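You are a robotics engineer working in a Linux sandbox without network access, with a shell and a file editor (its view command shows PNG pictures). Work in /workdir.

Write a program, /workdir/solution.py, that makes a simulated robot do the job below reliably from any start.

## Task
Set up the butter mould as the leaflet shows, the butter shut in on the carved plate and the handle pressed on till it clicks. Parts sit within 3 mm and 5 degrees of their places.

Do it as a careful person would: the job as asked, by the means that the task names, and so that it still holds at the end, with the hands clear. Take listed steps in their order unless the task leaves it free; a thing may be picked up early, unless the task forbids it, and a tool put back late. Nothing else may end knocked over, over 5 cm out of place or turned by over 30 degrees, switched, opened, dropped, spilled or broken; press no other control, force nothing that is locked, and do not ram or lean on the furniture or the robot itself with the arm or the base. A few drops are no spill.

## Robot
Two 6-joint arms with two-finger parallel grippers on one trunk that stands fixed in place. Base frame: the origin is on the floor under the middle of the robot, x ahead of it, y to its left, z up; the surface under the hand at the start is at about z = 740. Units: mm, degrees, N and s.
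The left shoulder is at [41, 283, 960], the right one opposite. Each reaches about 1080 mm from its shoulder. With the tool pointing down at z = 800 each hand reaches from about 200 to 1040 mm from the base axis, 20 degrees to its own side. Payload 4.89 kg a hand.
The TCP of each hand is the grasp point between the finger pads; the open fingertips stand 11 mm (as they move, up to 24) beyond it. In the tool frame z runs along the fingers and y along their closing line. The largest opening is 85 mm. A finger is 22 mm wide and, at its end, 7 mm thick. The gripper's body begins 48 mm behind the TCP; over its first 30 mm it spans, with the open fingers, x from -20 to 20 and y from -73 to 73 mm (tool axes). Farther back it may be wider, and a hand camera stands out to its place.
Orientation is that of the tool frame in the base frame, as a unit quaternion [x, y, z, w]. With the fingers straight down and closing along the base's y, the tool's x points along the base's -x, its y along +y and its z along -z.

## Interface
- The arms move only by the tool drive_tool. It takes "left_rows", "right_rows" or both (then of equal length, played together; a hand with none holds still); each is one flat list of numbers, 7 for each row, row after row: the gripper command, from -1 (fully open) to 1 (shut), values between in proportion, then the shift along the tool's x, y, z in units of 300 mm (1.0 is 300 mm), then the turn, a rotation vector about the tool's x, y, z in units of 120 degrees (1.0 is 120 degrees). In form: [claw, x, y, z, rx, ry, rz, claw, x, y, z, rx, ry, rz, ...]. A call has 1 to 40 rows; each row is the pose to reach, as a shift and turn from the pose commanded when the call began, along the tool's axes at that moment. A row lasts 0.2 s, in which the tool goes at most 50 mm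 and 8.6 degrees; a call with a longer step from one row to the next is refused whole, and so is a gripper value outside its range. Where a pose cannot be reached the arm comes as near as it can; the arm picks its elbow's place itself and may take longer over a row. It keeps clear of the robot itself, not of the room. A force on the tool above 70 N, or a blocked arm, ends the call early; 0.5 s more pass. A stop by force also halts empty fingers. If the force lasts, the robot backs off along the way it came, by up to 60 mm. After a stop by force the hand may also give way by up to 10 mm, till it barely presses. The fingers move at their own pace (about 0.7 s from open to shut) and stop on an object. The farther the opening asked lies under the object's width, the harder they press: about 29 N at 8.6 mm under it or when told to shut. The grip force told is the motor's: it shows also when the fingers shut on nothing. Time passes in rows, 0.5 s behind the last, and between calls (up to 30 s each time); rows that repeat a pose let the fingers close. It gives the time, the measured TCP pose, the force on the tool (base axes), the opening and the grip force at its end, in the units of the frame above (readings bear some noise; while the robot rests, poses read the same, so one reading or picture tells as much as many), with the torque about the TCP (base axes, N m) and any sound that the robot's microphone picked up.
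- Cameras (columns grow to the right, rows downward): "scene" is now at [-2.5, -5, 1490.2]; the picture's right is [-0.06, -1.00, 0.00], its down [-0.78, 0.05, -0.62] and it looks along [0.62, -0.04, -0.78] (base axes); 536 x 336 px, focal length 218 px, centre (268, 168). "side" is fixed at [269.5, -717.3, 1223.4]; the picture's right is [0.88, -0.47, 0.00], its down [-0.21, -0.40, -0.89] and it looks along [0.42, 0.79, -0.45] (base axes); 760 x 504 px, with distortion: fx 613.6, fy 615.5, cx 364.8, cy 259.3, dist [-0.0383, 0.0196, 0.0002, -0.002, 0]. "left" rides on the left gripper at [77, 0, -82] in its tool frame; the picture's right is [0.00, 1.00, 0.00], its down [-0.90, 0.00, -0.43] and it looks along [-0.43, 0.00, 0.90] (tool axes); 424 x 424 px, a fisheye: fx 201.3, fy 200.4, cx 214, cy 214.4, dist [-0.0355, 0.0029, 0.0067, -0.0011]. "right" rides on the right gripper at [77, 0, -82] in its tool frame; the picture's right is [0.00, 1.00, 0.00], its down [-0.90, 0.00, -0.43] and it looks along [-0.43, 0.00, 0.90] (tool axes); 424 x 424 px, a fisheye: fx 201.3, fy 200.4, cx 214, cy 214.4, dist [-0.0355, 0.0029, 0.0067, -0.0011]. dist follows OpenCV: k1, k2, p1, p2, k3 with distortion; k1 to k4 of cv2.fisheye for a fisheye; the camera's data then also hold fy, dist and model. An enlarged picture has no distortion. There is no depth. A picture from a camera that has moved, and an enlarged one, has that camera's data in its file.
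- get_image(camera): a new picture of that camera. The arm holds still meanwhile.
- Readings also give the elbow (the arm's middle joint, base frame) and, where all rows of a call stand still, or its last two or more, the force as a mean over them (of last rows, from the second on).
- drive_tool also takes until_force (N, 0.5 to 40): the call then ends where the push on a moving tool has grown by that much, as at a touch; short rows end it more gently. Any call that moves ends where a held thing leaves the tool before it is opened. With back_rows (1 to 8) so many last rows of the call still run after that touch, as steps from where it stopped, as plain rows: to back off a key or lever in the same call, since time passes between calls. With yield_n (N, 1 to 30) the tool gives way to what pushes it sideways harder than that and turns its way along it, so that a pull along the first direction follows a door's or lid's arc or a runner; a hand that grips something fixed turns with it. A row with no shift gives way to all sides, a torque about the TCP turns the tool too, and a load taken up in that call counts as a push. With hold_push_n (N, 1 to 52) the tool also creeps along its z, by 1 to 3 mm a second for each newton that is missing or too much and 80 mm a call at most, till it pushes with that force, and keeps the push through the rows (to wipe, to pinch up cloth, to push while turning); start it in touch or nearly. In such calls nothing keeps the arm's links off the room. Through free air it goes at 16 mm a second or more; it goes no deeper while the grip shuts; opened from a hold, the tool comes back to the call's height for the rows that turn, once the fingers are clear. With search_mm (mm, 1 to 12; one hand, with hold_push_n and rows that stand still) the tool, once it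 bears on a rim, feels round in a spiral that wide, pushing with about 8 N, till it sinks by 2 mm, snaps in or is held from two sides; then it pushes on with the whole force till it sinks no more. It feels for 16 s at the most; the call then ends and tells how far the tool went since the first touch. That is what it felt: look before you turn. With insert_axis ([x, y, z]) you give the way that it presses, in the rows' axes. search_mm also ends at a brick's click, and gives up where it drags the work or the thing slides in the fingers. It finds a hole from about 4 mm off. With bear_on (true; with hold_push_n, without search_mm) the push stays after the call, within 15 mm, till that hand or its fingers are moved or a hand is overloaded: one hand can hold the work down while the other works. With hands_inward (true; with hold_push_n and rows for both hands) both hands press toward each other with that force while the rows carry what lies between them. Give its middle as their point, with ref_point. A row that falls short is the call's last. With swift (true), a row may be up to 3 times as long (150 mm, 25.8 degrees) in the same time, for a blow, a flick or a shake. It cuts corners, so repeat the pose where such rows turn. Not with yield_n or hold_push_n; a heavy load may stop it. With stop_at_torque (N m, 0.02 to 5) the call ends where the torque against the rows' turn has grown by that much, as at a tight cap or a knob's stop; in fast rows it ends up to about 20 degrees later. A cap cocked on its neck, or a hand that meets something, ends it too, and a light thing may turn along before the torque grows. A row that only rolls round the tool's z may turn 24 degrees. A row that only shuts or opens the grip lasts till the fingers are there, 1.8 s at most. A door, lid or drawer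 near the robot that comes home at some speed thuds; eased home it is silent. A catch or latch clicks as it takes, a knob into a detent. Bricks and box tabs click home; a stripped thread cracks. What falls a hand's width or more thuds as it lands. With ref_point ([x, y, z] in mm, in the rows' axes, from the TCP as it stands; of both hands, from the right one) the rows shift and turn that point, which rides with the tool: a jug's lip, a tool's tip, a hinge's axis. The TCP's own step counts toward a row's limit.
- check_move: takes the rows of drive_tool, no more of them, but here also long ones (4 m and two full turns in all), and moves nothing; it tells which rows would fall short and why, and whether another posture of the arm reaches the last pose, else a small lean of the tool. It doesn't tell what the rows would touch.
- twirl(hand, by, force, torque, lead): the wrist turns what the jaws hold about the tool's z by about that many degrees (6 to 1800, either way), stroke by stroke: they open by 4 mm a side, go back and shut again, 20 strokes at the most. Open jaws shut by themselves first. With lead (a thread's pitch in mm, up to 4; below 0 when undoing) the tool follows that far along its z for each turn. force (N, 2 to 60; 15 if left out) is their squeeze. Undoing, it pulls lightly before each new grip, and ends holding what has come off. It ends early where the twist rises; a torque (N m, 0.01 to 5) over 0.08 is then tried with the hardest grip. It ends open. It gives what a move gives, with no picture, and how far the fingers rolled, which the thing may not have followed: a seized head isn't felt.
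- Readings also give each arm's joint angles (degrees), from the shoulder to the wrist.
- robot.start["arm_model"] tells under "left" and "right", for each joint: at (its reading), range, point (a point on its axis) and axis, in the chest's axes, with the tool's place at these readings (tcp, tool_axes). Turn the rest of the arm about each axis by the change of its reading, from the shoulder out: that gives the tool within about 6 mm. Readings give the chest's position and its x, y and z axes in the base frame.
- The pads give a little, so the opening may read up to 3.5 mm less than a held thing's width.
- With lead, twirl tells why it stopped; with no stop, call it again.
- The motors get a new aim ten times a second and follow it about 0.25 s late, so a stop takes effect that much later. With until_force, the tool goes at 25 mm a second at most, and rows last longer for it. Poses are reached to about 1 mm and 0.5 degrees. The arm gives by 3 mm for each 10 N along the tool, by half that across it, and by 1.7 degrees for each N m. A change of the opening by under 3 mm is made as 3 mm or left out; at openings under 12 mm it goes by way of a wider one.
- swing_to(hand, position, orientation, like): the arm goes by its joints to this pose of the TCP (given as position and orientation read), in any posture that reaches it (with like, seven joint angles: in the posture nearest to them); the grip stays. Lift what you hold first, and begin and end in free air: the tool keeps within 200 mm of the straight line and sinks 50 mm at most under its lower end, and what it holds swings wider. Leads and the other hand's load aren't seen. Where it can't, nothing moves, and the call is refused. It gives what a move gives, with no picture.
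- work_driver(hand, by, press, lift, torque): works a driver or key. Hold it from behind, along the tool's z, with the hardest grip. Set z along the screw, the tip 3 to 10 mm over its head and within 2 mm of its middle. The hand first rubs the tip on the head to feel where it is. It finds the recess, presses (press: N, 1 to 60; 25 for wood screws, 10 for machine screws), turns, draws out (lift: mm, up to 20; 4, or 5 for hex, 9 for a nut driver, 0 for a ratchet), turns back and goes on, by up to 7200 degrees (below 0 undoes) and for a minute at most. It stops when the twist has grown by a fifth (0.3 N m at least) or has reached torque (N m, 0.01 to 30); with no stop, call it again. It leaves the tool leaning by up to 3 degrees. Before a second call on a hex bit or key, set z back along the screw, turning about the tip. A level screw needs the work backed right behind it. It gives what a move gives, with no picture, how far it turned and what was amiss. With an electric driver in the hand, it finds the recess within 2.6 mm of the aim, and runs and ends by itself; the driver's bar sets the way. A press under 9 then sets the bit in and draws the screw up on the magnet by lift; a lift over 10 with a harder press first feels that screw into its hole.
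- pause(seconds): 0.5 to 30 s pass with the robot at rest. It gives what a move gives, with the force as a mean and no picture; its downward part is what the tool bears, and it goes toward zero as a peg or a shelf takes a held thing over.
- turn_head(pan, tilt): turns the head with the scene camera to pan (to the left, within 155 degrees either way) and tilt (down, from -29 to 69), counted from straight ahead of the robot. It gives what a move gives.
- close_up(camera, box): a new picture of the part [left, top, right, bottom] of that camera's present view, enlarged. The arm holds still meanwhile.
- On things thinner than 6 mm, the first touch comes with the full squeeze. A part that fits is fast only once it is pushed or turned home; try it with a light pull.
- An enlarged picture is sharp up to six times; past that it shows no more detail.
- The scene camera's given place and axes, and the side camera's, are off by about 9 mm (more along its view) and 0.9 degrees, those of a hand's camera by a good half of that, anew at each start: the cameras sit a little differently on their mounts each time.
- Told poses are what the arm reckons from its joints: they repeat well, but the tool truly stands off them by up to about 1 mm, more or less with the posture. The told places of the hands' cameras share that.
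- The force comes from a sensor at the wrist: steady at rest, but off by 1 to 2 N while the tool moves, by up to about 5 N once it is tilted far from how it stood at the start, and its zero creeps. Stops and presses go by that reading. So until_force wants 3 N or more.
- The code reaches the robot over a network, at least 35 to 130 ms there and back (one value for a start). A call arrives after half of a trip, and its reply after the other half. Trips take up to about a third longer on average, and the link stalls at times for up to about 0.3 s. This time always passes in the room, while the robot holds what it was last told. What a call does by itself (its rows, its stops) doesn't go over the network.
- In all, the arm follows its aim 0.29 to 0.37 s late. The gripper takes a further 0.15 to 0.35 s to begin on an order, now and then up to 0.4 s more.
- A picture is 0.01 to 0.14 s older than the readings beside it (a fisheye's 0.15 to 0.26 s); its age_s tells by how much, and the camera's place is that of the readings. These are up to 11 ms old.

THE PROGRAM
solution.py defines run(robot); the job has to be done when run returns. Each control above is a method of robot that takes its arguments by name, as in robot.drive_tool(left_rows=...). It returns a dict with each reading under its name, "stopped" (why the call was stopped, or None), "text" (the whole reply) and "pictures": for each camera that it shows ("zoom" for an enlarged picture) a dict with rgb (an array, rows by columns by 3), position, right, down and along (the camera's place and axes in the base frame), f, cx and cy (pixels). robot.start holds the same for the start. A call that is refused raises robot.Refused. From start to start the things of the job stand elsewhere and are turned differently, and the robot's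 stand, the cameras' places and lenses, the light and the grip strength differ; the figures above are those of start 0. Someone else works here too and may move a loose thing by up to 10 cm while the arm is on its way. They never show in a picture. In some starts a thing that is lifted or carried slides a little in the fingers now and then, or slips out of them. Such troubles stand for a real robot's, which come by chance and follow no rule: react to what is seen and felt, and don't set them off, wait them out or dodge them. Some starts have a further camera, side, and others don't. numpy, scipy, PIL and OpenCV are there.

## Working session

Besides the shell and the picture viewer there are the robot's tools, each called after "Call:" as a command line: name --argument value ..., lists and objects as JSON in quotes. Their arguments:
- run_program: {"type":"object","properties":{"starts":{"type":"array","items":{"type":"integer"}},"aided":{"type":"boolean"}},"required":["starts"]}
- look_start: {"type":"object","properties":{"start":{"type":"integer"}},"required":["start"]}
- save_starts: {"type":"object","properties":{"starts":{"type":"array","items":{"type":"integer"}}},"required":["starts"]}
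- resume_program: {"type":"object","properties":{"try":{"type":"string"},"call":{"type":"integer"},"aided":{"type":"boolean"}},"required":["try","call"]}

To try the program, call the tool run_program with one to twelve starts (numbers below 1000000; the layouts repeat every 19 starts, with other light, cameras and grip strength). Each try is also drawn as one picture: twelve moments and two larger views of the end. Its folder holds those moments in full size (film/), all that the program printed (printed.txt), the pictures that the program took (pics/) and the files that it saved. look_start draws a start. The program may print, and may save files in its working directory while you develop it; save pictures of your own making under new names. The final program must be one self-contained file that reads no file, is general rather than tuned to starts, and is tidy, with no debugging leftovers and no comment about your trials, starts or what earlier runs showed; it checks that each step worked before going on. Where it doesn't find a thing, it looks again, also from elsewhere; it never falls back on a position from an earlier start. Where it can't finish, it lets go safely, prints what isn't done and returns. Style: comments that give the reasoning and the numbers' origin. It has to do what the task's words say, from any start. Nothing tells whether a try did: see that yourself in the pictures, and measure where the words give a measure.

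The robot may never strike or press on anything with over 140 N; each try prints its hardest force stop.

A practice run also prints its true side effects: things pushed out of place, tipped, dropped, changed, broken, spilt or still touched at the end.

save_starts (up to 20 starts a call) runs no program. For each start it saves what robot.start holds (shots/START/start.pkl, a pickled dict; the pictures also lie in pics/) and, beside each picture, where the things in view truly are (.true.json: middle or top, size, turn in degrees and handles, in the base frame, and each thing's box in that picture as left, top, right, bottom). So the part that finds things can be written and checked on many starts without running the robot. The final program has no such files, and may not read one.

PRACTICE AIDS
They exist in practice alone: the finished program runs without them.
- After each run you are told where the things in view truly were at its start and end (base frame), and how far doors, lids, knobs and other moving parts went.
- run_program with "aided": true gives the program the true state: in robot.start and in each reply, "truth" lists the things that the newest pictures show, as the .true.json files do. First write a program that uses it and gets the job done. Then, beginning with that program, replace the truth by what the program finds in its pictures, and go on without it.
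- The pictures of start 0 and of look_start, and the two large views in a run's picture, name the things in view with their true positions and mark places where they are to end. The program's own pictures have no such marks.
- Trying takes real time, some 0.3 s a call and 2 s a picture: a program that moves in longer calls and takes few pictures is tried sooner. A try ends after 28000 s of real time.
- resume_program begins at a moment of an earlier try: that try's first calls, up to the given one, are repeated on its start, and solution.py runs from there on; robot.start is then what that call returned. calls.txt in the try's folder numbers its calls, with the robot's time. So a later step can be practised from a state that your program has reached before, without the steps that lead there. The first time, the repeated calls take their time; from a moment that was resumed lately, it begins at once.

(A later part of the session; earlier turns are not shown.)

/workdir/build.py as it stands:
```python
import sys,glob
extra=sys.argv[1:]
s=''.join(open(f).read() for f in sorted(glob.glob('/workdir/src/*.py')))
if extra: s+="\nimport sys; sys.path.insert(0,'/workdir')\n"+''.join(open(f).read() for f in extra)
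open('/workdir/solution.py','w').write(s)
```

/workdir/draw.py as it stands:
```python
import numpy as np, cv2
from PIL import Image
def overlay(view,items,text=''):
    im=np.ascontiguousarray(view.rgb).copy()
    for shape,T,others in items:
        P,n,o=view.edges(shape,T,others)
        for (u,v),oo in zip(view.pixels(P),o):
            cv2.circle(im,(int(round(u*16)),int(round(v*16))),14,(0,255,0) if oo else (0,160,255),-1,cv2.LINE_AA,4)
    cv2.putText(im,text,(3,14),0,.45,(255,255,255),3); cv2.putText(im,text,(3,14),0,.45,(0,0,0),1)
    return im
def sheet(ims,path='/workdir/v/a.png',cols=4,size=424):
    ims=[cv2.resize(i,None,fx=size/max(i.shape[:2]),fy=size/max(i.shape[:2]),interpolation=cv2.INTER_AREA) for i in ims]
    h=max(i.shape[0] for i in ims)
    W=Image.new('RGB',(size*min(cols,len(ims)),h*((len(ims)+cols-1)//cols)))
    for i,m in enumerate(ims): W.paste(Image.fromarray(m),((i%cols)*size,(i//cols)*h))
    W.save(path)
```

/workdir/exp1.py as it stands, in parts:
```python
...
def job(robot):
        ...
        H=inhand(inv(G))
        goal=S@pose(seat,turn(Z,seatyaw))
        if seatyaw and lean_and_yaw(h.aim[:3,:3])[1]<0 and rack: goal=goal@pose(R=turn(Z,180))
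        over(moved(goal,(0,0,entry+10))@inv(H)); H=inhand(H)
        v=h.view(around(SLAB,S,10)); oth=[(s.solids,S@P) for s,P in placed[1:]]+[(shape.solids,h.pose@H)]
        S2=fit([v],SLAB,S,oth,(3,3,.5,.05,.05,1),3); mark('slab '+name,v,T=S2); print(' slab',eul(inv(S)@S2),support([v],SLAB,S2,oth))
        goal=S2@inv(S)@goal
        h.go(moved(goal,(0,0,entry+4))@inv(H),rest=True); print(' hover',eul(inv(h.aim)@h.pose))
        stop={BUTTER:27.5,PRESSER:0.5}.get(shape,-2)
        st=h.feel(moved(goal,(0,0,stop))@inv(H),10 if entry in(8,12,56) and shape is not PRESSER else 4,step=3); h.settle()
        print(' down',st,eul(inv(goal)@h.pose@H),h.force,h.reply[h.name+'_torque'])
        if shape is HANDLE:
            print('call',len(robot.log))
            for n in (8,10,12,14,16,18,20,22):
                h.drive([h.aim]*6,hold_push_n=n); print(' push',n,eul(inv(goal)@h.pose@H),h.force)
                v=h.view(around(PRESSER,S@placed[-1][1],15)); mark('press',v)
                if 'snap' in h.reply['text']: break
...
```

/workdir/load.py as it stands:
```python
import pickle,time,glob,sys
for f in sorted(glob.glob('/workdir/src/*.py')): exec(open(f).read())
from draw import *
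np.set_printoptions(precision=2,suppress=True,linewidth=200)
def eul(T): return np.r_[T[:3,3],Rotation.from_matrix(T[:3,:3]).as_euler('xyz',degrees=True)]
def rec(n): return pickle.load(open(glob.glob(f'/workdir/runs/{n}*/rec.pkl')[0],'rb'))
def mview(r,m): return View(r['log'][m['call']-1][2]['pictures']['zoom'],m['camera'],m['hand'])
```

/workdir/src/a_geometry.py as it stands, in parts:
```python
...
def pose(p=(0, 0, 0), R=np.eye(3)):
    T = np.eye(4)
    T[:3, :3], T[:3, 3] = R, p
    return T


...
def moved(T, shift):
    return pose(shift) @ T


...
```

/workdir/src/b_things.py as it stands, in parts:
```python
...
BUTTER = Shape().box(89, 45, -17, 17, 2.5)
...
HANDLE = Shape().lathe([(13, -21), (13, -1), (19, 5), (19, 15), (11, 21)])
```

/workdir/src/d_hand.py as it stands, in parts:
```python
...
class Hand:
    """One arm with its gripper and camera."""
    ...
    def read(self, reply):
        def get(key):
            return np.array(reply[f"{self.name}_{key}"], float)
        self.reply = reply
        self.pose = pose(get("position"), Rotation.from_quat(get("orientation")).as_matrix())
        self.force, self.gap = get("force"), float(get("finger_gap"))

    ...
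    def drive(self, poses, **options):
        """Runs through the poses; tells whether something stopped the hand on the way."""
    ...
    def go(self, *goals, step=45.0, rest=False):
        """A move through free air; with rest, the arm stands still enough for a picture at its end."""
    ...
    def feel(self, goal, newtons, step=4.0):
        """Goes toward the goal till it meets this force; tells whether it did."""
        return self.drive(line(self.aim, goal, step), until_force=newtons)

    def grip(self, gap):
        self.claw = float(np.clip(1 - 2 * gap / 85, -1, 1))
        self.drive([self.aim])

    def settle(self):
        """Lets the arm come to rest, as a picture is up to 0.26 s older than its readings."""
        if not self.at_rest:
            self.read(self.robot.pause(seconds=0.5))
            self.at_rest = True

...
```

View /workdir/runs/011_start6/film.png

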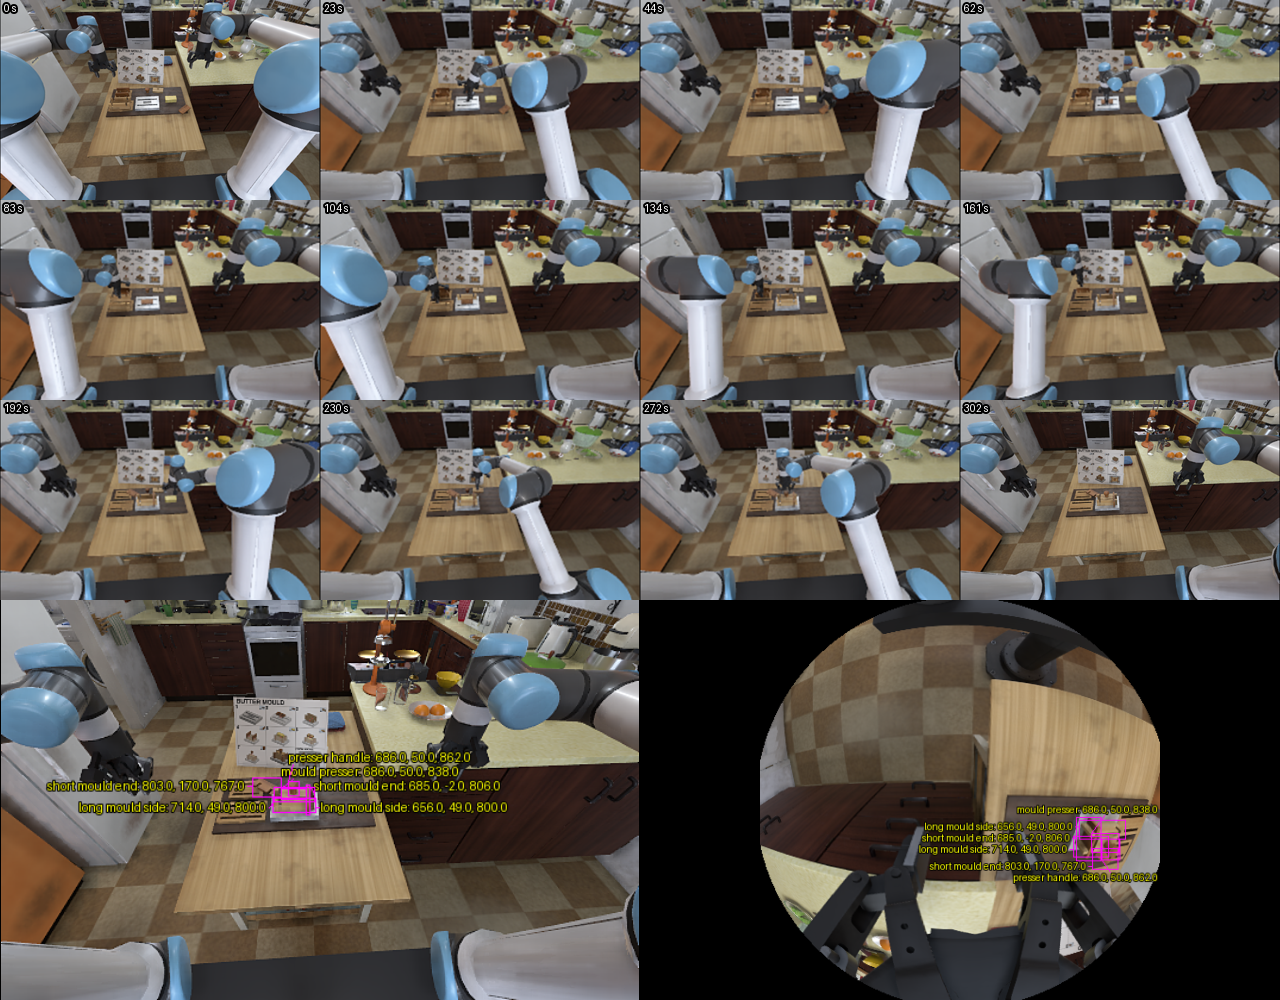

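```bash
cd /workdir
python3 - <<'E'
exec(open('load.py').read())
r=rec('011')
last=None
for i,(n,kw,rep) in enumerate(r['log']):
    for t in rep.get('truth') or []:
        if 'butter pat' in t['name'] or ('presser' in t['name'] and i>146):
            s={k:v for k,v in t.items() if k not in('box','boxes','name')}
            if i>110: print(i+1,t['name'][:12],s)
E
```

```text
112 cold butter  {'centre': [715.0, -135.0, 769.0], 'size': [89.0, 45.0, 34.0], 'yaw': -90.0, 'tilt': 0, 'foot_top_z': [752.0, 786.0]}
113 cold butter  {'centre': [715.0, -135.0, 769.0], 'size': [89.0, 45.0, 34.0], 'yaw': -90.0, 'tilt': 0, 'foot_top_z': [752.0, 786.0]}
114 cold butter  {'centre': [715.0, -135.0, 769.0], 'size': [89.0, 45.0, 34.0], 'yaw': -90.0, 'tilt': 0, 'foot_top_z': [752.0, 786.0]}
115 cold butter  {'centre': [715.0, -135.0, 769.0], 'size': [89.0, 45.0, 34.0], 'yaw': -90.0, 'tilt': 0, 'foot_top_z': [752.0, 786.0]}
116 cold butter  {'centre': [715.0, -135.0, 769.0], 'size': [89.0, 45.0, 34.0], 'yaw': -90.0, 'tilt': 0, 'foot_top_z': [752.0, 786.0]}
117 cold butter  {'centre': [715.0, -135.0, 769.0], 'size': [89.0, 45.0, 34.0], 'yaw': -90.0, 'tilt': 0, 'foot_top_z': [752.0, 786.0]}
118 cold butter  {'centre': [715.0, -135.0, 769.0], 'size': [89.0, 45.0, 34.0], 'yaw': -90.0, 'tilt': 0, 'foot_top_z': [752.0, 786.0]}
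119 cold butter  {'centre': [715.0, -135.0, 769.0], 'size': [89.0, 45.0, 34.0], 'yaw': -90.0, 'tilt': 0, 'foot_top_z': [752.0, 786.0]}
120 cold butter  {'centre': [715.0, -135.0, 799.0], 'size': [89.0, 45.0, 34.0], 'yaw': -90.0, 'tilt': 0, 'foot_top_z': [782.0, 816.0]}
121 cold butter  {'centre': [715.0, -135.0, 799.0], 'size': [89.0, 45.0, 34.0], 'yaw': -90.0, 'tilt': 0, 'foot_top_z': [782.0, 816.0]}
122 cold butter  {'centre': [685.0, 49.0, 864.0], 'size': [89.0, 45.0, 34.0], 'yaw': -90.0, 'tilt': 2, 'foot_top_z': [845.0, 882.0]}
123 cold butter  {'centre': [685.0, 49.0, 864.0], 'size': [89.0, 45.0, 34.0], 'yaw': -90.0, 'tilt': 2, 'foot_top_z': [845.0, 882.0]}
124 cold butter  {'centre': [686.0, 49.0, 864.0], 'size': [89.0, 45.0, 34.0], 'yaw': -90.0, 'tilt': 2, 'foot_top_z': [845.0, 882.0]}
125 cold butter  {'centre': [685.0, 49.0, 858.0], 'size': [89.0, 45.0, 34.0], 'yaw': -90.0, 'tilt': 3, 'foot_top_z': [839.0, 877.0]}
126 cold butter  {'centre': [685.0, 49.0, 835.0], 'size': [89.0, 45.0, 34.0], 'yaw': -90.0, 'tilt': 3, 'foot_top_z': [816.0, 854.0]}
127 cold butter  {'centre': [685.0, 49.0, 835.0], 'size': [89.0, 45.0, 34.0], 'yaw': -90.0, 'tilt': 3, 'foot_top_z': [816.0, 854.0]}
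128 cold butter  {'centre': [683.0, 48.0, 805.0], 'size': [89.0, 45.0, 34.0], 'yaw': -89.0, 'tilt': 0, 'foot_top_z': [788.0, 822.0]}
129 cold butter  {'centre': [683.0, 48.0, 805.0], 'size': [89.0, 45.0, 34.0], 'yaw': -89.0, 'tilt': 0, 'foot_top_z': [788.0, 822.0]}
130 cold butter  {'centre': [683.0, 48.0, 805.0], 'size': [89.0, 45.0, 34.0], 'yaw': -89.0, 'tilt': 0, 'foot_top_z': [788.0, 822.0]}
131 cold butter  {'centre': [683.0, 48.0, 805.0], 'size': [89.0, 45.0, 34.0], 'yaw': -89.0, 'tilt': 0, 'foot_top_z': [788.0, 822.0]}
132 cold butter  {'centre': [683.0, 48.0, 805.0], 'size': [89.0, 45.0, 34.0], 'yaw': -89.0, 'tilt': 0, 'foot_top_z': [788.0, 822.0]}
133 cold butter  {'centre': [683.0, 48.0, 805.0], 'size': [89.0, 45.0, 34.0], 'yaw': -89.0, 'tilt': 0, 'foot_top_z': [788.0, 822.0]}
134 cold butter  {'centre': [683.0, 48.0, 805.0], 'size': [89.0, 45.0, 34.0], 'yaw': -89.0, 'tilt': 0, 'foot_top_z': [788.0, 822.0]}
135 cold butter  {'centre': [683.0, 48.0, 805.0], 'size': [89.0, 45.0, 34.0], 'yaw': -89.0, 'tilt': 0, 'foot_top_z': [788.0, 822.0]}
136 cold butter  {'centre': [683.0, 48.0, 805.0], 'size': [89.0, 45.0, 34.0], 'yaw': -89.0, 'tilt': 0, 'foot_top_z': [788.0, 822.0]}
137 cold butter  {'centre': [683.0, 48.0, 805.0], 'size': [89.0, 45.0, 34.0], 'yaw': -89.0, 'tilt': 0, 'foot_top_z': [788.0, 822.0]}
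138 cold butter  {'centre': [683.0, 48.0, 805.0], 'size': [89.0, 45.0, 34.0], 'yaw': -89.0, 'tilt': 0, 'foot_top_z': [788.0, 822.0]}
139 cold butter  {'centre': [683.0, 48.0, 805.0], 'size': [89.0, 45.0, 34.0], 'yaw': -89.0, 'tilt': 0, 'foot_top_z': [788.0, 822.0]}
140 cold butter  {'centre': [683.0, 48.0, 805.0], 'size': [89.0, 45.0, 34.0], 'yaw': -89.0, 'tilt': 0, 'foot_top_z': [788.0, 822.0]}
141 cold butter  {'centre': [683.0, 48.0, 805.0], 'size': [89.0, 45.0, 34.0], 'yaw': -89.0, 'tilt': 0, 'foot_top_z': [788.0, 822.0]}
142 cold butter  {'centre': [683.0, 48.0, 805.0], 'size': [89.0, 45.0, 34.0], 'yaw': -89.0, 'tilt': 0, 'foot_top_z': [788.0, 822.0]}
143 cold butter  {'centre': [683.0, 48.0, 805.0], 'size': [89.0, 45.0, 34.0], 'yaw': -89.0, 'tilt': 0, 'foot_top_z': [788.0, 822.0]}
144 cold butter  {'centre': [683.0, 48.0, 805.0], 'size': [89.0, 45.0, 34.0], 'yaw': -89.0, 'tilt': 0, 'foot_top_z': [788.0, 822.0]}
145 cold butter  {'centre': [683.0, 48.0, 805.0], 'size': [89.0, 45.0, 34.0], 'yaw': -89.0, 'tilt': 0, 'foot_top_z': [788.0, 822.0]}
146 cold butter  {'centre': [683.0, 48.0, 805.0], 'size': [89.0, 45.0, 34.0], 'yaw': -89.0, 'tilt': 0, 'foot_top_z': [788.0, 822.0]}
147 cold butter  {'centre': [683.0, 48.0, 805.0], 'size': [89.0, 45.0, 34.0], 'yaw': -89.0, 'tilt': 0, 'foot_top_z': [788.0, 822.0]}
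148 cold butter  {'centre': [683.0, 48.0, 805.0], 'size': [89.0, 45.0, 34.0], 'yaw': -89.0, 'tilt': 0, 'foot_top_z': [788.0, 822.0]}
148 mould presse {'centre': [685.0, 50.0, 841.0], 'size': [90.0, 46.0, 38.0], 'yaw': -90.0, 'tilt': 0, 'foot_top_z': [822.0, 860.0]}
148 presser hand {'centre': [829.0, 50.0, 773.0], 'size': [38.0, 38.0, 42.0], 'yaw': 12.0, 'tilt': 0, 'foot_top_z': [752.0, 794.0]}
149 cold butter  {'centre': [683.0, 48.0, 805.0], 'size': [89.0, 45.0, 34.0], 'yaw': -89.0, 'tilt': 0, 'foot_top_z': [788.0, 822.0]}
149 mould presse {'centre': [685.0, 50.0, 841.0], 'size': [90.0, 46.0, 38.0], 'yaw': -90.0, 'tilt': 0, 'foot_top_z': [822.0, 860.0]}
149 presser hand {'centre': [829.0, 50.0, 773.0], 'size': [38.0, 38.0, 42.0], 'yaw': 12.0, 'tilt': 0, 'foot_top_z': [752.0, 794.0]}
150 cold butter  {'centre': [683.0, 48.0, 805.0], 'size': [89.0, 45.0, 34.0], 'yaw': -89.0, 'tilt': 0, 'foot_top_z': [788.0, 822.0]}
150 mould presse {'centre': [685.0, 50.0, 841.0], 'size': [90.0, 46.0, 38.0], 'yaw': -90.0, 'tilt': 0, 'foot_top_z': [822.0, 860.0]}
150 presser hand {'centre': [829.0, 50.0, 773.0], 'size': [38.0, 38.0, 42.0], 'yaw': 12.0, 'tilt': 0, 'foot_top_z': [752.0, 794.0]}
151 cold butter  {'centre': [683.0, 48.0, 805.0], 'size': [89.0, 45.0, 34.0], 'yaw': -89.0, 'tilt': 0, 'foot_top_z': [788.0, 822.0]}
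151 mould presse {'centre': [685.0, 50.0, 841.0], 'size': [90.0, 46.0, 38.0], 'yaw': -90.0, 'tilt': 0, 'foot_top_z': [822.0, 860.0]}
151 presser hand {'centre': [829.0, 50.0, 773.0], 'size': [38.0, 38.0, 42.0], 'yaw': 12.0, 'tilt': 0, 'foot_top_z': [752.0, 794.0]}
152 cold butter  {'centre': [683.0, 48.0, 805.0], 'size': [89.0, 45.0, 34.0], 'yaw': -89.0, 'tilt': 0, 'foot_top_z': [788.0, 822.0]}
152 mould presse {'centre': [685.0, 50.0, 841.0], 'size': [90.0, 46.0, 38.0], 'yaw': -90.0, 'tilt': 0, 'foot_top_z': [822.0, 860.0]}
152 presser hand {'centre': [829.0, 50.0, 773.0], 'size': [38.0, 38.0, 42.0], 'yaw': 12.0, 'tilt': 0, 'foot_top_z': [752.0, 794.0]}
153 cold butter  {'centre': [683.0, 48.0, 805.0], 'size': [89.0, 45.0, 34.0], 'yaw': -89.0, 'tilt': 0, 'foot_top_z': [788.0, 822.0]}
153 mould presse {'centre': [685.0, 50.0, 841.0], 'size': [90.0, 46.0, 38.0], 'yaw': -90.0, 'tilt': 0, 'foot_top_z': [822.0, 860.0]}
153 presser hand {'centre': [829.0, 50.0, 773.0], 'size': [38.0, 38.0, 42.0], 'yaw': 12.0, 'tilt': 0, 'foot_top_z': [752.0, 794.0]}
154 cold butter  {'centre': [683.0, 48.0, 805.0], 'size': [89.0, 45.0, 34.0], 'yaw': -89.0, 'tilt': 0, 'foot_top_z': [788.0, 822.0]}
154 mould presse {'centre': [685.0, 50.0, 841.0], 'size': [90.0, 46.0, 38.0], 'yaw': -90.0, 'tilt': 0, 'foot_top_z': [822.0, 860.0]}
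154 presser hand {'centre': [829.0, 50.0, 803.0], 'size': [38.0, 38.0, 42.0], 'yaw': 12.0, 'tilt': 0, 'foot_top_z': [782.0, 824.0]}
155 cold butter  {'centre': [683.0, 48.0, 805.0], 'size': [89.0, 45.0, 34.0], 'yaw': -89.0, 'tilt': 0, 'foot_top_z': [788.0, 822.0]}
155 mould presse {'centre': [685.0, 50.0, 841.0], 'size': [90.0, 46.0, 38.0], 'yaw': -90.0, 'tilt': 0, 'foot_top_z': [822.0, 860.0]}
155 presser hand {'centre': [829.0, 50.0, 803.0], 'size': [38.0, 38.0, 42.0], 'yaw': 12.0, 'tilt': 0, 'foot_top_z': [782.0, 824.0]}
156 cold butter  {'centre': [683.0, 48.0, 805.0], 'size': [89.0, 45.0, 34.0], 'yaw': -89.0, 'tilt': 0, 'foot_top_z': [788.0, 822.0]}
156 mould presse {'centre': [685.0, 50.0, 841.0], 'size': [90.0, 46.0, 38.0], 'yaw': -90.0, 'tilt': 0, 'foot_top_z': [822.0, 860.0]}
156 presser hand {'centre': [685.0, 50.0, 891.0], 'size': [38.0, 38.0, 42.0], 'yaw': 12.0, 'tilt': 1, 'foot_top_z': [870.0, 912.0]}
157 cold butter  {'centre': [683.0, 48.0, 805.0], 'size': [89.0, 45.0, 34.0], 'yaw': -89.0, 'tilt': 0, 'foot_top_z': [788.0, 822.0]}
157 mould presse {'centre': [685.0, 50.0, 841.0], 'size': [90.0, 46.0, 38.0], 'yaw': -90.0, 'tilt': 0, 'foot_top_z': [822.0, 860.0]}
157 presser hand {'centre': [685.0, 50.0, 891.0], 'size': [38.0, 38.0, 42.0], 'yaw': 12.0, 'tilt': 1, 'foot_top_z': [870.0, 912.0]}
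158 cold butter  {'centre': [683.0, 48.0, 805.0], 'size': [89.0, 45.0, 34.0], 'yaw': -89.0, 'tilt': 0, 'foot_top_z': [788.0, 822.0]}
158 mould presse {'centre': [685.0, 50.0, 841.0], 'size': [90.0, 46.0, 38.0], 'yaw': -90.0, 'tilt': 0, 'foot_top_z': [822.0, 860.0]}
158 presser hand {'centre': [685.0, 50.0, 891.0], 'size': [38.0, 38.0, 42.0], 'yaw': 12.0, 'tilt': 1, 'foot_top_z': [870.0, 912.0]}
159 cold butter  {'centre': [683.0, 48.0, 805.0], 'size': [89.0, 45.0, 34.0], 'yaw': -89.0, 'tilt': 0, 'foot_top_z': [788.0, 822.0]}
159 mould presse {'centre': [685.0, 50.0, 841.0], 'size': [90.0, 46.0, 38.0], 'yaw': -90.0, 'tilt': 0, 'foot_top_z': [822.0, 860.0]}
159 presser hand {'centre': [685.0, 50.0, 885.0], 'size': [38.0, 38.0, 42.0], 'yaw': 12.0, 'tilt': 1, 'foot_top_z': [863.0, 906.0]}
160 cold butter  {'centre': [684.0, 48.0, 805.0], 'size': [89.0, 45.0, 34.0], 'yaw': -90.0, 'tilt': 0, 'foot_top_z': [788.0, 822.0]}
160 mould presse {'centre': [685.0, 50.0, 840.0], 'size': [90.0, 46.0, 38.0], 'yaw': -90.0, 'tilt': 0, 'foot_top_z': [821.0, 859.0]}
160 presser hand {'centre': [686.0, 50.0, 866.0], 'size': [38.0, 38.0, 42.0], 'yaw': 12.0, 'tilt': 1, 'foot_top_z': [844.0, 887.0]}
161 cold butter  {'centre': [684.0, 48.0, 805.0], 'size': [89.0, 45.0, 34.0], 'yaw': -90.0, 'tilt': 0, 'foot_top_z': [788.0, 822.0]}
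161 mould presse {'centre': [685.0, 50.0, 840.0], 'size': [90.0, 46.0, 38.0], 'yaw': -90.0, 'tilt': 0, 'foot_top_z': [821.0, 859.0]}
161 presser hand {'centre': [686.0, 50.0, 866.0], 'size': [38.0, 38.0, 42.0], 'yaw': 12.0, 'tilt': 1, 'foot_top_z': [844.0, 887.0]}
162 cold butter  {'centre': [684.0, 48.0, 804.0], 'size': [89.0, 45.0, 34.0], 'yaw': -90.0, 'tilt': 0, 'foot_top_z': [787.0, 821.0]}
162 mould presse {'centre': [686.0, 50.0, 839.0], 'size': [90.0, 46.0, 38.0], 'yaw': -90.0, 'tilt': 0, 'foot_top_z': [820.0, 858.0]}
162 presser hand {'centre': [686.0, 50.0, 864.0], 'size': [38.0, 38.0, 42.0], 'yaw': 12.0, 'tilt': 1, 'foot_top_z': [843.0, 885.0]}
163 cold butter  {'centre': [684.0, 48.0, 804.0], 'size': [89.0, 45.0, 34.0], 'yaw': -90.0, 'tilt': 0, 'foot_top_z': [787.0, 821.0]}
163 mould presse {'centre': [686.0, 50.0, 839.0], 'size': [90.0, 46.0, 38.0], 'yaw': -90.0, 'tilt': 0, 'foot_top_z': [820.0, 858.0]}
163 presser hand {'centre': [686.0, 50.0, 864.0], 'size': [38.0, 38.0, 42.0], 'yaw': 12.0, 'tilt': 1, 'foot_top_z': [843.0, 885.0]}
164 cold butter  {'centre': [684.0, 48.0, 804.0], 'size': [89.0, 45.0, 34.0], 'yaw': -90.0, 'tilt': 0, 'foot_top_z': [787.0, 821.0]}
164 mould presse {'centre': [686.0, 50.0, 839.0], 'size': [90.0, 46.0, 38.0], 'yaw': -90.0, 'tilt': 0, 'foot_top_z': [820.0, 858.0]}
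164 presser hand {'centre': [686.0, 50.0, 864.0], 'size': [38.0, 38.0, 42.0], 'yaw': 12.0, 'tilt': 1, 'foot_top_z': [843.0, 885.0]}
165 cold butter  {'centre': [684.0, 48.0, 804.0], 'size': [89.0, 45.0, 34.0], 'yaw': -90.0, 'tilt': 0, 'foot_top_z': [787.0, 821.0]}
165 mould presse {'centre': [685.0, 50.0, 838.0], 'size': [90.0, 46.0, 38.0], 'yaw': -90.0, 'tilt': 0, 'foot_top_z': [819.0, 858.0]}
165 presser hand {'centre': [686.0, 50.0, 864.0], 'size': [38.0, 38.0, 42.0], 'yaw': 12.0, 'tilt': 1, 'foot_top_z': [842.0, 885.0]}
166 cold butter  {'centre': [684.0, 48.0, 804.0], 'size': [89.0, 45.0, 34.0], 'yaw': -90.0, 'tilt': 0, 'foot_top_z': [787.0, 821.0]}
166 mould presse {'centre': [685.0, 50.0, 838.0], 'size': [90.0, 46.0, 38.0], 'yaw': -90.0, 'tilt': 0, 'foot_top_z': [819.0, 858.0]}
166 presser hand {'centre': [686.0, 50.0, 864.0], 'size': [38.0, 38.0, 42.0], 'yaw': 12.0, 'tilt': 1, 'foot_top_z': [842.0, 885.0]}
167 cold butter  {'centre': [684.0, 48.0, 804.0], 'size': [89.0, 45.0, 34.0], 'yaw': -90.0, 'tilt': 0, 'foot_top_z': [787.0, 821.0]}
167 mould presse {'centre': [685.0, 50.0, 838.0], 'size': [90.0, 46.0, 38.0], 'yaw': -90.0, 'tilt': 0, 'foot_top_z': [819.0, 858.0]}
167 presser hand {'centre': [686.0, 50.0, 864.0], 'size': [38.0, 38.0, 42.0], 'yaw': 12.0, 'tilt': 1, 'foot_top_z': [842.0, 885.0]}
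168 cold butter  {'centre': [684.0, 48.0, 803.0], 'size': [89.0, 45.0, 34.0], 'yaw': -90.0, 'tilt': 0, 'foot_top_z': [786.0, 820.0]}
168 mould presse {'centre': [686.0, 50.0, 838.0], 'size': [90.0, 46.0, 38.0], 'yaw': -90.0, 'tilt': 0, 'foot_top_z': [819.0, 857.0]}
168 presser hand {'centre': [686.0, 50.0, 863.0], 'size': [38.0, 38.0, 42.0], 'yaw': 12.0, 'tilt': 1, 'foot_top_z': [842.0, 884.0]}
169 cold butter  {'centre': [684.0, 48.0, 803.0], 'size': [89.0, 45.0, 34.0], 'yaw': -90.0, 'tilt': 0, 'foot_top_z': [786.0, 820.0]}
169 mould presse {'centre': [685.0, 50.0, 838.0], 'size': [90.0, 46.0, 38.0], 'yaw': -90.0, 'tilt': 0, 'foot_top_z': [819.0, 857.0]}
169 presser hand {'centre': [686.0, 50.0, 863.0], 'size': [38.0, 38.0, 42.0], 'yaw': 12.0, 'tilt': 1, 'foot_top_z': [842.0, 884.0]}
170 cold butter  {'centre': [684.0, 48.0, 803.0], 'size': [89.0, 45.0, 34.0], 'yaw': -90.0, 'tilt': 0, 'foot_top_z': [786.0, 820.0]}
170 mould presse {'centre': [685.0, 50.0, 838.0], 'size': [90.0, 46.0, 38.0], 'yaw': -90.0, 'tilt': 0, 'foot_top_z': [819.0, 857.0]}
170 presser hand {'centre': [686.0, 50.0, 863.0], 'size': [38.0, 38.0, 42.0], 'yaw': 12.0, 'tilt': 1, 'foot_top_z': [842.0, 884.0]}
171 cold butter  {'centre': [684.0, 48.0, 803.0], 'size': [89.0, 45.0, 34.0], 'yaw': -90.0, 'tilt': 0, 'foot_top_z': [786.0, 820.0]}
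171 mould presse {'centre': [686.0, 50.0, 837.0], 'size': [90.0, 46.0, 38.0], 'yaw': -90.0, 'tilt': 0, 'foot_top_z': [818.0, 856.0]}
171 presser hand {'centre': [686.0, 50.0, 862.0], 'size': [38.0, 38.0, 42.0], 'yaw': 12.0, 'tilt': 1, 'foot_top_z': [841.0, 883.0]}
172 cold butter  {'centre': [684.0, 48.0, 803.0], 'size': [89.0, 45.0, 34.0], 'yaw': -90.0, 'tilt': 0, 'foot_top_z': [786.0, 820.0]}
172 mould presse {'centre': [686.0, 50.0, 837.0], 'size': [90.0, 46.0, 38.0], 'yaw': -90.0, 'tilt': 0, 'foot_top_z': [818.0, 856.0]}
172 presser hand {'centre': [686.0, 50.0, 862.0], 'size': [38.0, 38.0, 42.0], 'yaw': 12.0, 'tilt': 1, 'foot_top_z': [841.0, 883.0]}
173 cold butter  {'centre': [684.0, 48.0, 803.0], 'size': [89.0, 45.0, 34.0], 'yaw': -90.0, 'tilt': 0, 'foot_top_z': [786.0, 820.0]}
173 mould presse {'centre': [686.0, 50.0, 837.0], 'size': [90.0, 46.0, 38.0], 'yaw': -90.0, 'tilt': 0, 'foot_top_z': [818.0, 856.0]}
173 presser hand {'centre': [686.0, 50.0, 862.0], 'size': [38.0, 38.0, 42.0], 'yaw': 12.0, 'tilt': 1, 'foot_top_z': [841.0, 883.0]}
174 cold butter  {'centre': [684.0, 48.0, 802.0], 'size': [89.0, 45.0, 34.0], 'yaw': -90.0, 'tilt': 0, 'foot_top_z': [785.0, 819.0]}
174 mould presse {'centre': [686.0, 50.0, 836.0], 'size': [90.0, 46.0, 38.0], 'yaw': -90.0, 'tilt': 0, 'foot_top_z': [817.0, 855.0]}
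174 presser hand {'centre': [686.0, 51.0, 861.0], 'size': [38.0, 38.0, 42.0], 'yaw': 12.0, 'tilt': 1, 'foot_top_z': [839.0, 882.0]}
175 cold butter  {'centre': [684.0, 48.0, 802.0], 'size': [89.0, 45.0, 34.0], 'yaw': -90.0, 'tilt': 0, 'foot_top_z': [785.0, 819.0]}
175 mould presse {'centre': [686.0, 50.0, 836.0], 'size': [90.0, 46.0, 38.0], 'yaw': -90.0, 'tilt': 0, 'foot_top_z': [817.0, 855.0]}
175 presser hand {'centre': [686.0, 50.0, 861.0], 'size': [38.0, 38.0, 42.0], 'yaw': 12.0, 'tilt': 1, 'foot_top_z': [839.0, 882.0]}
176 cold butter  {'centre': [684.0, 48.0, 802.0], 'size': [89.0, 45.0, 34.0], 'yaw': -90.0, 'tilt': 0, 'foot_top_z': [785.0, 819.0]}
176 mould presse {'centre': [686.0, 50.0, 836.0], 'size': [90.0, 46.0, 38.0], 'yaw': -90.0, 'tilt': 0, 'foot_top_z': [817.0, 855.0]}
176 presser hand {'centre': [686.0, 50.0, 861.0], 'size': [38.0, 38.0, 42.0], 'yaw': 12.0, 'tilt': 1, 'foot_top_z': [839.0, 882.0]}
177 cold butter  {'centre': [684.0, 48.0, 803.0], 'size': [89.0, 45.0, 34.0], 'yaw': -90.0, 'tilt': 0, 'foot_top_z': [786.0, 820.0]}
177 mould presse {'centre': [686.0, 50.0, 838.0], 'size': [90.0, 46.0, 38.0], 'yaw': -90.0, 'tilt': 0, 'foot_top_z': [818.0, 857.0]}
177 presser hand {'centre': [686.0, 50.0, 862.0], 'size': [38.0, 38.0, 42.0], 'yaw': 12.0, 'tilt': 0, 'foot_top_z': [841.0, 883.0]}
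178 cold butter  {'centre': [684.0, 48.0, 803.0], 'size': [89.0, 45.0, 34.0], 'yaw': -90.0, 'tilt': 0, 'foot_top_z': [786.0, 820.0]}
178 mould presse {'centre': [686.0, 50.0, 838.0], 'size': [90.0, 46.0, 38.0], 'yaw': -90.0, 'tilt': 0, 'foot_top_z': [818.0, 857.0]}
178 presser hand {'centre': [686.0, 50.0, 862.0], 'size': [38.0, 38.0, 42.0], 'yaw': 12.0, 'tilt': 0, 'foot_top_z': [841.0, 883.0]}
179 cold butter  {'centre': [684.0, 48.0, 803.0], 'size': [89.0, 45.0, 34.0], 'yaw': -90.0, 'tilt': 0, 'foot_top_z': [786.0, 820.0]}
179 mould presse {'centre': [686.0, 50.0, 838.0], 'size': [90.0, 46.0, 38.0], 'yaw': -90.0, 'tilt': 0, 'foot_top_z': [818.0, 857.0]}
179 presser hand {'centre': [686.0, 50.0, 862.0], 'size': [38.0, 38.0, 42.0], 'yaw': 12.0, 'tilt': 0, 'foot_top_z': [841.0, 883.0]}
180 cold butter  {'centre': [684.0, 48.0, 803.0], 'size': [89.0, 45.0, 34.0], 'yaw': -90.0, 'tilt': 0, 'foot_top_z': [786.0, 820.0]}
180 mould presse {'centre': [686.0, 50.0, 838.0], 'size': [90.0, 46.0, 38.0], 'yaw': -91.0, 'tilt': 0, 'foot_top_z': [818.0, 857.0]}
180 presser hand {'centre': [686.0, 50.0, 862.0], 'size': [38.0, 38.0, 42.0], 'yaw': 12.0, 'tilt': 0, 'foot_top_z': [841.0, 883.0]}
181 cold butter  {'centre': [684.0, 48.0, 803.0], 'size': [89.0, 45.0, 34.0], 'yaw': -90.0, 'tilt': 0, 'foot_top_z': [786.0, 820.0]}
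181 mould presse {'centre': [686.0, 50.0, 838.0], 'size': [90.0, 46.0, 38.0], 'yaw': -91.0, 'tilt': 0, 'foot_top_z': [818.0, 857.0]}
181 presser hand {'centre': [686.0, 50.0, 862.0], 'size': [38.0, 38.0, 42.0], 'yaw': 12.0, 'tilt': 0, 'foot_top_z': [841.0, 883.0]}
182 cold butter  {'centre': [684.0, 48.0, 803.0], 'size': [89.0, 45.0, 34.0], 'yaw': -90.0, 'tilt': 0, 'foot_top_z': [786.0, 820.0]}
182 mould presse {'centre': [686.0, 50.0, 838.0], 'size': [90.0, 46.0, 38.0], 'yaw': -91.0, 'tilt': 0, 'foot_top_z': [818.0, 857.0]}
182 presser hand {'centre': [686.0, 50.0, 862.0], 'size': [38.0, 38.0, 42.0], 'yaw': 12.0, 'tilt': 0, 'foot_top_z': [841.0, 883.0]}
183 cold butter  {'centre': [684.0, 48.0, 803.0], 'size': [89.0, 45.0, 34.0], 'yaw': -90.0, 'tilt': 0, 'foot_top_z': [786.0, 820.0]}
183 mould presse {'centre': [686.0, 50.0, 838.0], 'size': [90.0, 46.0, 38.0], 'yaw': -91.0, 'tilt': 0, 'foot_top_z': [818.0, 857.0]}
183 presser hand {'centre': [686.0, 50.0, 862.0], 'size': [38.0, 38.0, 42.0], 'yaw': 11.0, 'tilt': 0, 'foot_top_z': [841.0, 883.0]}
184 cold butter  {'centre': [684.0, 48.0, 803.0], 'size': [89.0, 45.0, 34.0], 'yaw': -90.0, 'tilt': 0, 'foot_top_z': [786.0, 820.0]}
184 mould presse {'centre': [686.0, 50.0, 838.0], 'size': [90.0, 46.0, 38.0], 'yaw': -91.0, 'tilt': 0, 'foot_top_z': [818.0, 857.0]}
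184 presser hand {'centre': [686.0, 50.0, 862.0], 'size': [38.0, 38.0, 42.0], 'yaw': 11.0, 'tilt': 0, 'foot_top_z': [841.0, 883.0]}
185 cold butter  {'centre': [684.0, 48.0, 803.0], 'size': [89.0, 45.0, 34.0], 'yaw': -90.0, 'tilt': 0, 'foot_top_z': [786.0, 820.0]}
185 mould presse {'centre': [686.0, 50.0, 838.0], 'size': [90.0, 46.0, 38.0], 'yaw': -91.0, 'tilt': 0, 'foot_top_z': [818.0, 857.0]}
185 presser hand {'centre': [686.0, 50.0, 862.0], 'size': [38.0, 38.0, 42.0], 'yaw': 11.0, 'tilt': 0, 'foot_top_z': [841.0, 883.0]}
186 cold butter  {'centre': [684.0, 48.0, 803.0], 'size': [89.0, 45.0, 34.0], 'yaw': -90.0, 'tilt': 0, 'foot_top_z': [786.0, 820.0]}
186 mould presse {'centre': [686.0, 50.0, 838.0], 'size': [90.0, 46.0, 38.0], 'yaw': -91.0, 'tilt': 0, 'foot_top_z': [819.0, 857.0]}
186 presser hand {'centre': [686.0, 50.0, 862.0], 'size': [38.0, 38.0, 42.0], 'yaw': 11.0, 'tilt': 0, 'foot_top_z': [841.0, 883.0]}
187 cold butter  {'centre': [684.0, 48.0, 803.0], 'size': [89.0, 45.0, 34.0], 'yaw': -90.0, 'tilt': 0, 'foot_top_z': [786.0, 820.0]}
187 mould presse {'centre': [686.0, 50.0, 838.0], 'size': [90.0, 46.0, 38.0], 'yaw': -91.0, 'tilt': 0, 'foot_top_z': [819.0, 857.0]}
187 presser hand {'centre': [686.0, 50.0, 862.0], 'size': [38.0, 38.0, 42.0], 'yaw': 11.0, 'tilt': 0, 'foot_top_z': [841.0, 883.0]}
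188 cold butter  {'centre': [684.0, 48.0, 803.0], 'size': [89.0, 45.0, 34.0], 'yaw': -90.0, 'tilt': 0, 'foot_top_z': [786.0, 820.0]}
188 mould presse {'centre': [686.0, 50.0, 838.0], 'size': [90.0, 46.0, 38.0], 'yaw': -91.0, 'tilt': 0, 'foot_top_z': [819.0, 857.0]}
188 presser hand {'centre': [686.0, 50.0, 862.0], 'size': [38.0, 38.0, 42.0], 'yaw': 11.0, 'tilt': 0, 'foot_top_z': [841.0, 883.0]}
189 cold butter  {'centre': [684.0, 48.0, 803.0], 'size': [89.0, 45.0, 34.0], 'yaw': -90.0, 'tilt': 0, 'foot_top_z': [786.0, 820.0]}
189 mould presse {'centre': [686.0, 50.0, 838.0], 'size': [90.0, 46.0, 38.0], 'yaw': -91.0, 'tilt': 0, 'foot_top_z': [819.0, 857.0]}
189 presser hand {'centre': [686.0, 50.0, 862.0], 'size': [38.0, 38.0, 42.0], 'yaw': 11.0, 'tilt': 0, 'foot_top_z': [841.0, 883.0]}
```

```bash
cd /workdir
python3 - <<'E'
s=open('exp1.py').read()
s=s.replace("        stop={BUTTER","        if shape is HANDLE: print('call',len(robot.log)); return\n        stop={BUTTER")
open('exp1.py','w').write(s)
E
python3 build.py exp1.py
```

```text
(no output)
```

Call:
run_program --starts '[0]' --aided true

```text
start 0: the program ran to its end; ended at 278 s after 158 calls; force stops 0; side effects: mould handle is still touched; picture: runs/012_start0/film.png
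truly, at the start (base frame, mm): carved plate middle [576.0, -236.0, 761.0], turned -107.0 degrees; long mould side middle [545.0, 150.0, 786.0], turned -90.0 degrees; short mould end middle [670.0, 150.0, 780.0], turned -90.0 degrees; long mould side middle [605.0, 150.0, 786.0], turned -90.0 degrees; short mould end middle [730.0, 150.0, 780.0], turned -90.0 degrees; cold butter pat middle [447.0, -267.0, 757.0], turned -90.0 degrees; mould presser middle [728.0, -9.0, 771.0], turned -129.0 degrees; presser handle middle [693.0, -252.0, 773.0], turned -82.0 degrees; grooved marble slab middle [585.0, -50.0, 765.0], turned -90.0 degrees; butter board middle [635.0, -50.0, 752.0], turned -90.0 degrees
truly, at the end (base frame, mm): carved plate middle [628.0, -247.0, 761.0], turned -108.0 degrees; long mould side middle [556.0, -50.0, 800.0], turned -90.0 degrees; short mould end middle [585.0, -102.0, 806.0], turned 180.0 degrees; long mould side middle [614.0, -50.0, 800.0], turned -90.0 degrees; short mould end middle [585.0, 1.0, 806.0], turned 180.0 degrees; cold butter pat middle [586.0, -51.0, 795.0], turned -91.0 degrees; mould presser middle [585.0, -50.0, 831.0], turned -90.0 degrees; presser handle middle [585.0, -50.0, 884.0], turned -82.0 degrees; grooved marble slab middle [585.0, -50.0, 765.0], turned -90.0 degrees; butter board middle [635.0, -50.0, 752.0], turned -90.0 degrees; butter mould leaflet middle [954.0, -79.0, 873.0], turned -86.0 degrees; pastry board middle [630.0, -50.0, 534.0], turned -90.0 degrees
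truly, parts that move: linen top drawer slides from 0 (shut) to 230 (open) mm: 0 at the start, 0 to 0 on the way, 0 at the end
 0. ]
 slab [ 0.08 -0.02 -0.   -0.    0.    0.01] 1.0
 hover [-0.28  0.11  0.23  0.15  0.02  0.02]
 down False [-0.01  0.39 -1.46  0.15  0.16 -0.04] [ 1.1 -0.6  2.2] [0.04, 0.17, 0.02]
 done [-0.05  0.55 -0.3  -0.08  0.   -0.04] 0.9882352941176471
== short mould end call 92 t 159.3
 first [730.38 150.04 779.71   0.19   0.1   89.8 ] 0.97
 second [729.92 149.98 780.47  -0.08  -0.06  89.87] 0.9696969696969697 0.9404761904761905
 grip False 10.1 [0.1 0.  0.5] 28.7
 inhand [ 1.21 -0.25 -6.41 -0.15  0.6  -0.19] 0.91 10.1 [ 0.6  0.1 -0.7]
 inhand [ 0.57  0.01 -1.88 -0.3   0.4  -0.21] 0.96 10.1 [1.1 0.  0.1]
 slab [ 0.01  0.01 -0.08  0.   -0.   -0.01] 1.0
 hover [ 0.06 -0.04 -0.11 -0.08  0.03 -0.06]
 down False [ 0.03  0.1  -1.29  0.15  0.29  0.12] [ 1.3 -0.2  2.6] [0.02, 0.24, 0.02]
 done [-0.13  0.2  -0.06 -0.04  0.7   0.24] 0.9882352941176471
== cold butter pat call 109 t 69.5
 first [ 447.11 -267.36  756.18    1.35    0.13   89.85] 1.0
 second [ 446.54 -267.23  756.82   -0.39    0.02   89.8 ] 1.0 1.0
 grip False 43.5 [-0.1  0.6  1.5] 2.9
 inhand [ 1.18  0.08 -2.09  0.11 -2.34 -0.18] 0.94 43.5 [ 0.3  0.2 -1.3]
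 inhand [ 0.82  0.09 -2.02  0.24 -2.49 -0.18] 0.98 43.5 [ 0.1  0.8 -0.9]
 slab [-0.05  0.04  0.   -0.    0.    0.01] 1.0
 hover [ 0.28 -0.02 -0.18  0.   -0.15 -0.02]
 down False [ 0.07 -0.25 27.58 -0.01  0.18  0.05] [ 0.7  0.3 -0.5] [-0.04, 0.09, 0.0]
 done [ 1.03  0.02 -2.86 -0.1  -2.26 -0.61] 0.8027884619576591
== mould presser call 129 t 227.8
 first [728.13  -9.74 770.06   0.26   0.32  51.37] 0.98
 second [727.78  -9.63 770.8    0.21   0.45  51.29] 0.9760057785931755 0.9288365632584952
 grip False 46.4 [0.3 0.4 2.8] 28.8
 inhand [ 0.32  0.18 -0.5   0.1   0.31  0.21] 0.95 46.4 [ 0.   0.8 -0.7]
 inhand [ 0.31  0.22 -0.71  0.2  -0.05  0.22] 0.96 46.4 [ 1.   0.9 -0.2]
 slab [-0.01 -0.   -0.   -0.    0.    0.  ] 1.0
 hover [ 0.09  0.14 -0.31 -0.1   0.06  0.1 ]
 down False [0.7  0.24 1.02 0.2  0.11 0.29] [ 0.2  0.6 -0.3] [-0.1, 0.0, 0.03]
 done [-0.81 -0.29 -1.77  0.15  0.08  0.02] 0.7518328085713003
== presser handle call 146 t 256.9
 first [ 693.11 -252.49  772.16   -0.02   -2.39    1.48] 0.97
 second [ 692.73 -252.47  772.72   -0.35   -1.05    1.95] 0.9861111111111112 0.9960963536822607
 grip False 37.6 [0.6 0.7 0.6] 28.7
 inhand [-0.88  0.03  1.02 -0.04 -1.11  0.  ] 0.92 37.6 [ 0.8  0.4 -0.5]
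 inhand [-0.9   0.02  1.08 -0.08 -1.05  0.01] 0.92 37.6 [ 0.7  0.4 -0.1]
 slab [ 0.01 -0.29  0.16  0.   -0.    0.01] 1.0
 hover [ 0.  0.  0.  0.  0. -0.]
call 158
```

```bash
cd /workdir && sed -n 1,14p runs/012_start0/printed.txt | cut -c1-200; python3 - <<'E'
exec(open('load.py').read())
r=rec('012')
last=None
for i,(n,kw,rep) in enumerate(r['log'][:40]):
    for t in rep.get('truth') or []:
        if 'carved' in t['name'] and t['centre']!=last: last=t['centre']; print(i+1,n,rep.get('clock'),last,rep.get('right_position'))
E
cat > exp4.py <<'E'
FORCE=%s
def job(robot):
    h=Hand(robot,'right'); h.claw=1.0
    z0=h.pose[2,3]
    def show(tag):
        h.robot.get_image(camera='right')
        print(tag,round(h.pose[2,3]-z0,1),h.force,[robot.truth[n][-1]['centre'][2] for n in ('cold butter pat','mould presser','presser handle') if n in robot.truth])
    h.feel(moved(h.aim,(0,0,-26)),30,step=5); h.settle(); show('near')
    h.feel(moved(h.aim,(0,0,-16)),FORCE,step=2); show('push')
    h.drive([moved(h.aim,(0,0,2))]*2); h.grip(55); h.go(moved(h.aim,(0,0,45)),step=15,rest=True); show('end')
E
sed 's/%s/20/' exp4.py > /tmp/e.py; python3 build.py harness_run.py 2>/dev/null; head -12 exp1.py > devrun.py; cat devrun.py | tail -8; python3 build.py devrun.py /tmp/e.py
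```

```text
left mount [ 2.61  6.78 -1.64  0.56 -0.34  0.09] slab [ 0.2  -0.16  0.47  0.   -0.   -0.09] 1.0
right mount [-1.73  1.9  -2.21  0.8   0.38  0.23] slab [-0.28 -0.64  0.47 -0.    0.   -0.07] 1.0
== carved plate call 23 t 37.0
 first [ 575.67 -236.36  760.9    -0.48   -0.18   73.19] 1.0
 second [ 575.71 -236.37  760.84   -0.53   -0.31   73.28] 1.0 0.1383754147423638
 grip False 0.0 [0.3 0.  0.1] 21.2
 inhand [-0.13 -0.06 -3.73  0.03 -3.23 -0.51] 0.34 0.0 [ 0.5  0.  -0.7]
 inhand [ 6.99 -0.33  0.12  0.06 -2.24 -0.4 ] 0.58 0.0 [0.7 0.1 0. ]
 slab [ 0.04  0.09 -0.13  0.    0.    0.03] 1.0
 hover [-0.02 -0.07 -0.21  0.02  0.06  0.02]
 down False [-0.18  0.24 -2.1  -0.04  0.11 -0.03] [0.1 0.  1. ] [0.0, 0.02, 0.01]
 done [-0.53  0.09 -6.26 -0.45 -0.04 -0.03] 0.7774132037984913
== long mould side call 40 t 20.1
 first [604.85 150.02 786.38  -0.07  -0.21  90.28] 0.93
1 drive_tool 2.0 [576.0, -236.0, 761.0] [516.8, -216.0, 1071.8]
26 drive_tool 47.0 [627.0, -247.0, 761.0] [575.3, -235.9, 816.6]
29 drive_tool 51.5 [628.0, -247.0, 761.0] [575.2, -236.6, 783.6]
    p=shape.samples[:,:3]; return apply(T,grid(*zip(p.min(0)-m,p.max(0)+m)))
def run(robot):
    import harness
    robot=harness.Rec(robot)
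    try: job(robot)
    except Exception:
        import traceback; print(traceback.format_exc())
    robot.save()
```

Call:
resume_program --try "runs/012_start0" --call 158 --aided true

```text
start 0: the program ran to its end; ended at 278 s after 0 calls; force stops 0; side effects: mould handle is still touched; picture: runs/013_start0/film.png
truly, at the start (base frame, mm): carved plate middle [576.0, -236.0, 761.0], turned -107.0 degrees; long mould side middle [545.0, 150.0, 786.0], turned -90.0 degrees; short mould end middle [670.0, 150.0, 780.0], turned -90.0 degrees; long mould side middle [605.0, 150.0, 786.0], turned -90.0 degrees; short mould end middle [730.0, 150.0, 780.0], turned -90.0 degrees; cold butter pat middle [447.0, -267.0, 757.0], turned -90.0 degrees; mould presser middle [728.0, -9.0, 771.0], turned -129.0 degrees; presser handle middle [693.0, -252.0, 773.0], turned -82.0 degrees; grooved marble slab middle [585.0, -50.0, 765.0], turned -90.0 degrees; butter board middle [635.0, -50.0, 752.0], turned -90.0 degrees
truly, at the end (base frame, mm): carved plate middle [628.0, -247.0, 761.0], turned -108.0 degrees; long mould side middle [556.0, -50.0, 800.0], turned -90.0 degrees; short mould end middle [585.0, -102.0, 806.0], turned 180.0 degrees; long mould side middle [614.0, -50.0, 800.0], turned -90.0 degrees; short mould end middle [585.0, 1.0, 806.0], turned 180.0 degrees; cold butter pat middle [586.0, -51.0, 795.0], turned -91.0 degrees; mould presser middle [585.0, -50.0, 831.0], turned -90.0 degrees; presser handle middle [585.0, -50.0, 884.0], turned -82.0 degrees; grooved marble slab middle [585.0, -50.0, 765.0], turned -90.0 degrees; butter board middle [635.0, -50.0, 752.0], turned -90.0 degrees; butter mould leaflet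 middle [954.0, -79.0, 873.0], turned -86.0 degrees; pastry board middle [630.0, -50.0, 534.0], turned -90.0 degrees
truly, parts that move: linen top drawer slides from 0 (shut) to 230 (open) mm: 0 at the start, 0 to 0 on the way, 0 at the end
Traceback (most recent call last):
  File "solution.py", line 560, in run
    try: job(robot)
         ~~~^^^^^^^
  File "solution.py", line 566, in job
    h=Hand(robot,'right'); h.claw=1.0
  File "solution.py", line 476, in __init__
    self.lens = robot.start["pictures"][name]
                ~~~~~~~~~~~~~~~~~~~~~~~^^^^^^
KeyError: 'right'
```

```bash
cd /workdir && python3 - <<'E'
s=open('exp4.py').read()
s=s.replace("h=Hand(robot,'right'); h.claw=1.0","import pickle; now=robot.start; robot.start=pickle.load(open('/workdir/shots/0/start.pkl','rb')); h=Hand(robot,'right'); h.claw=1.0; h.read(now); h.aim=h.pose")
open('exp4.py','w').write(s)
E
sed 's/%s/20/' exp4.py > /tmp/e.py; python3 build.py devrun.py /tmp/e.py
```

```text
(no output)
```

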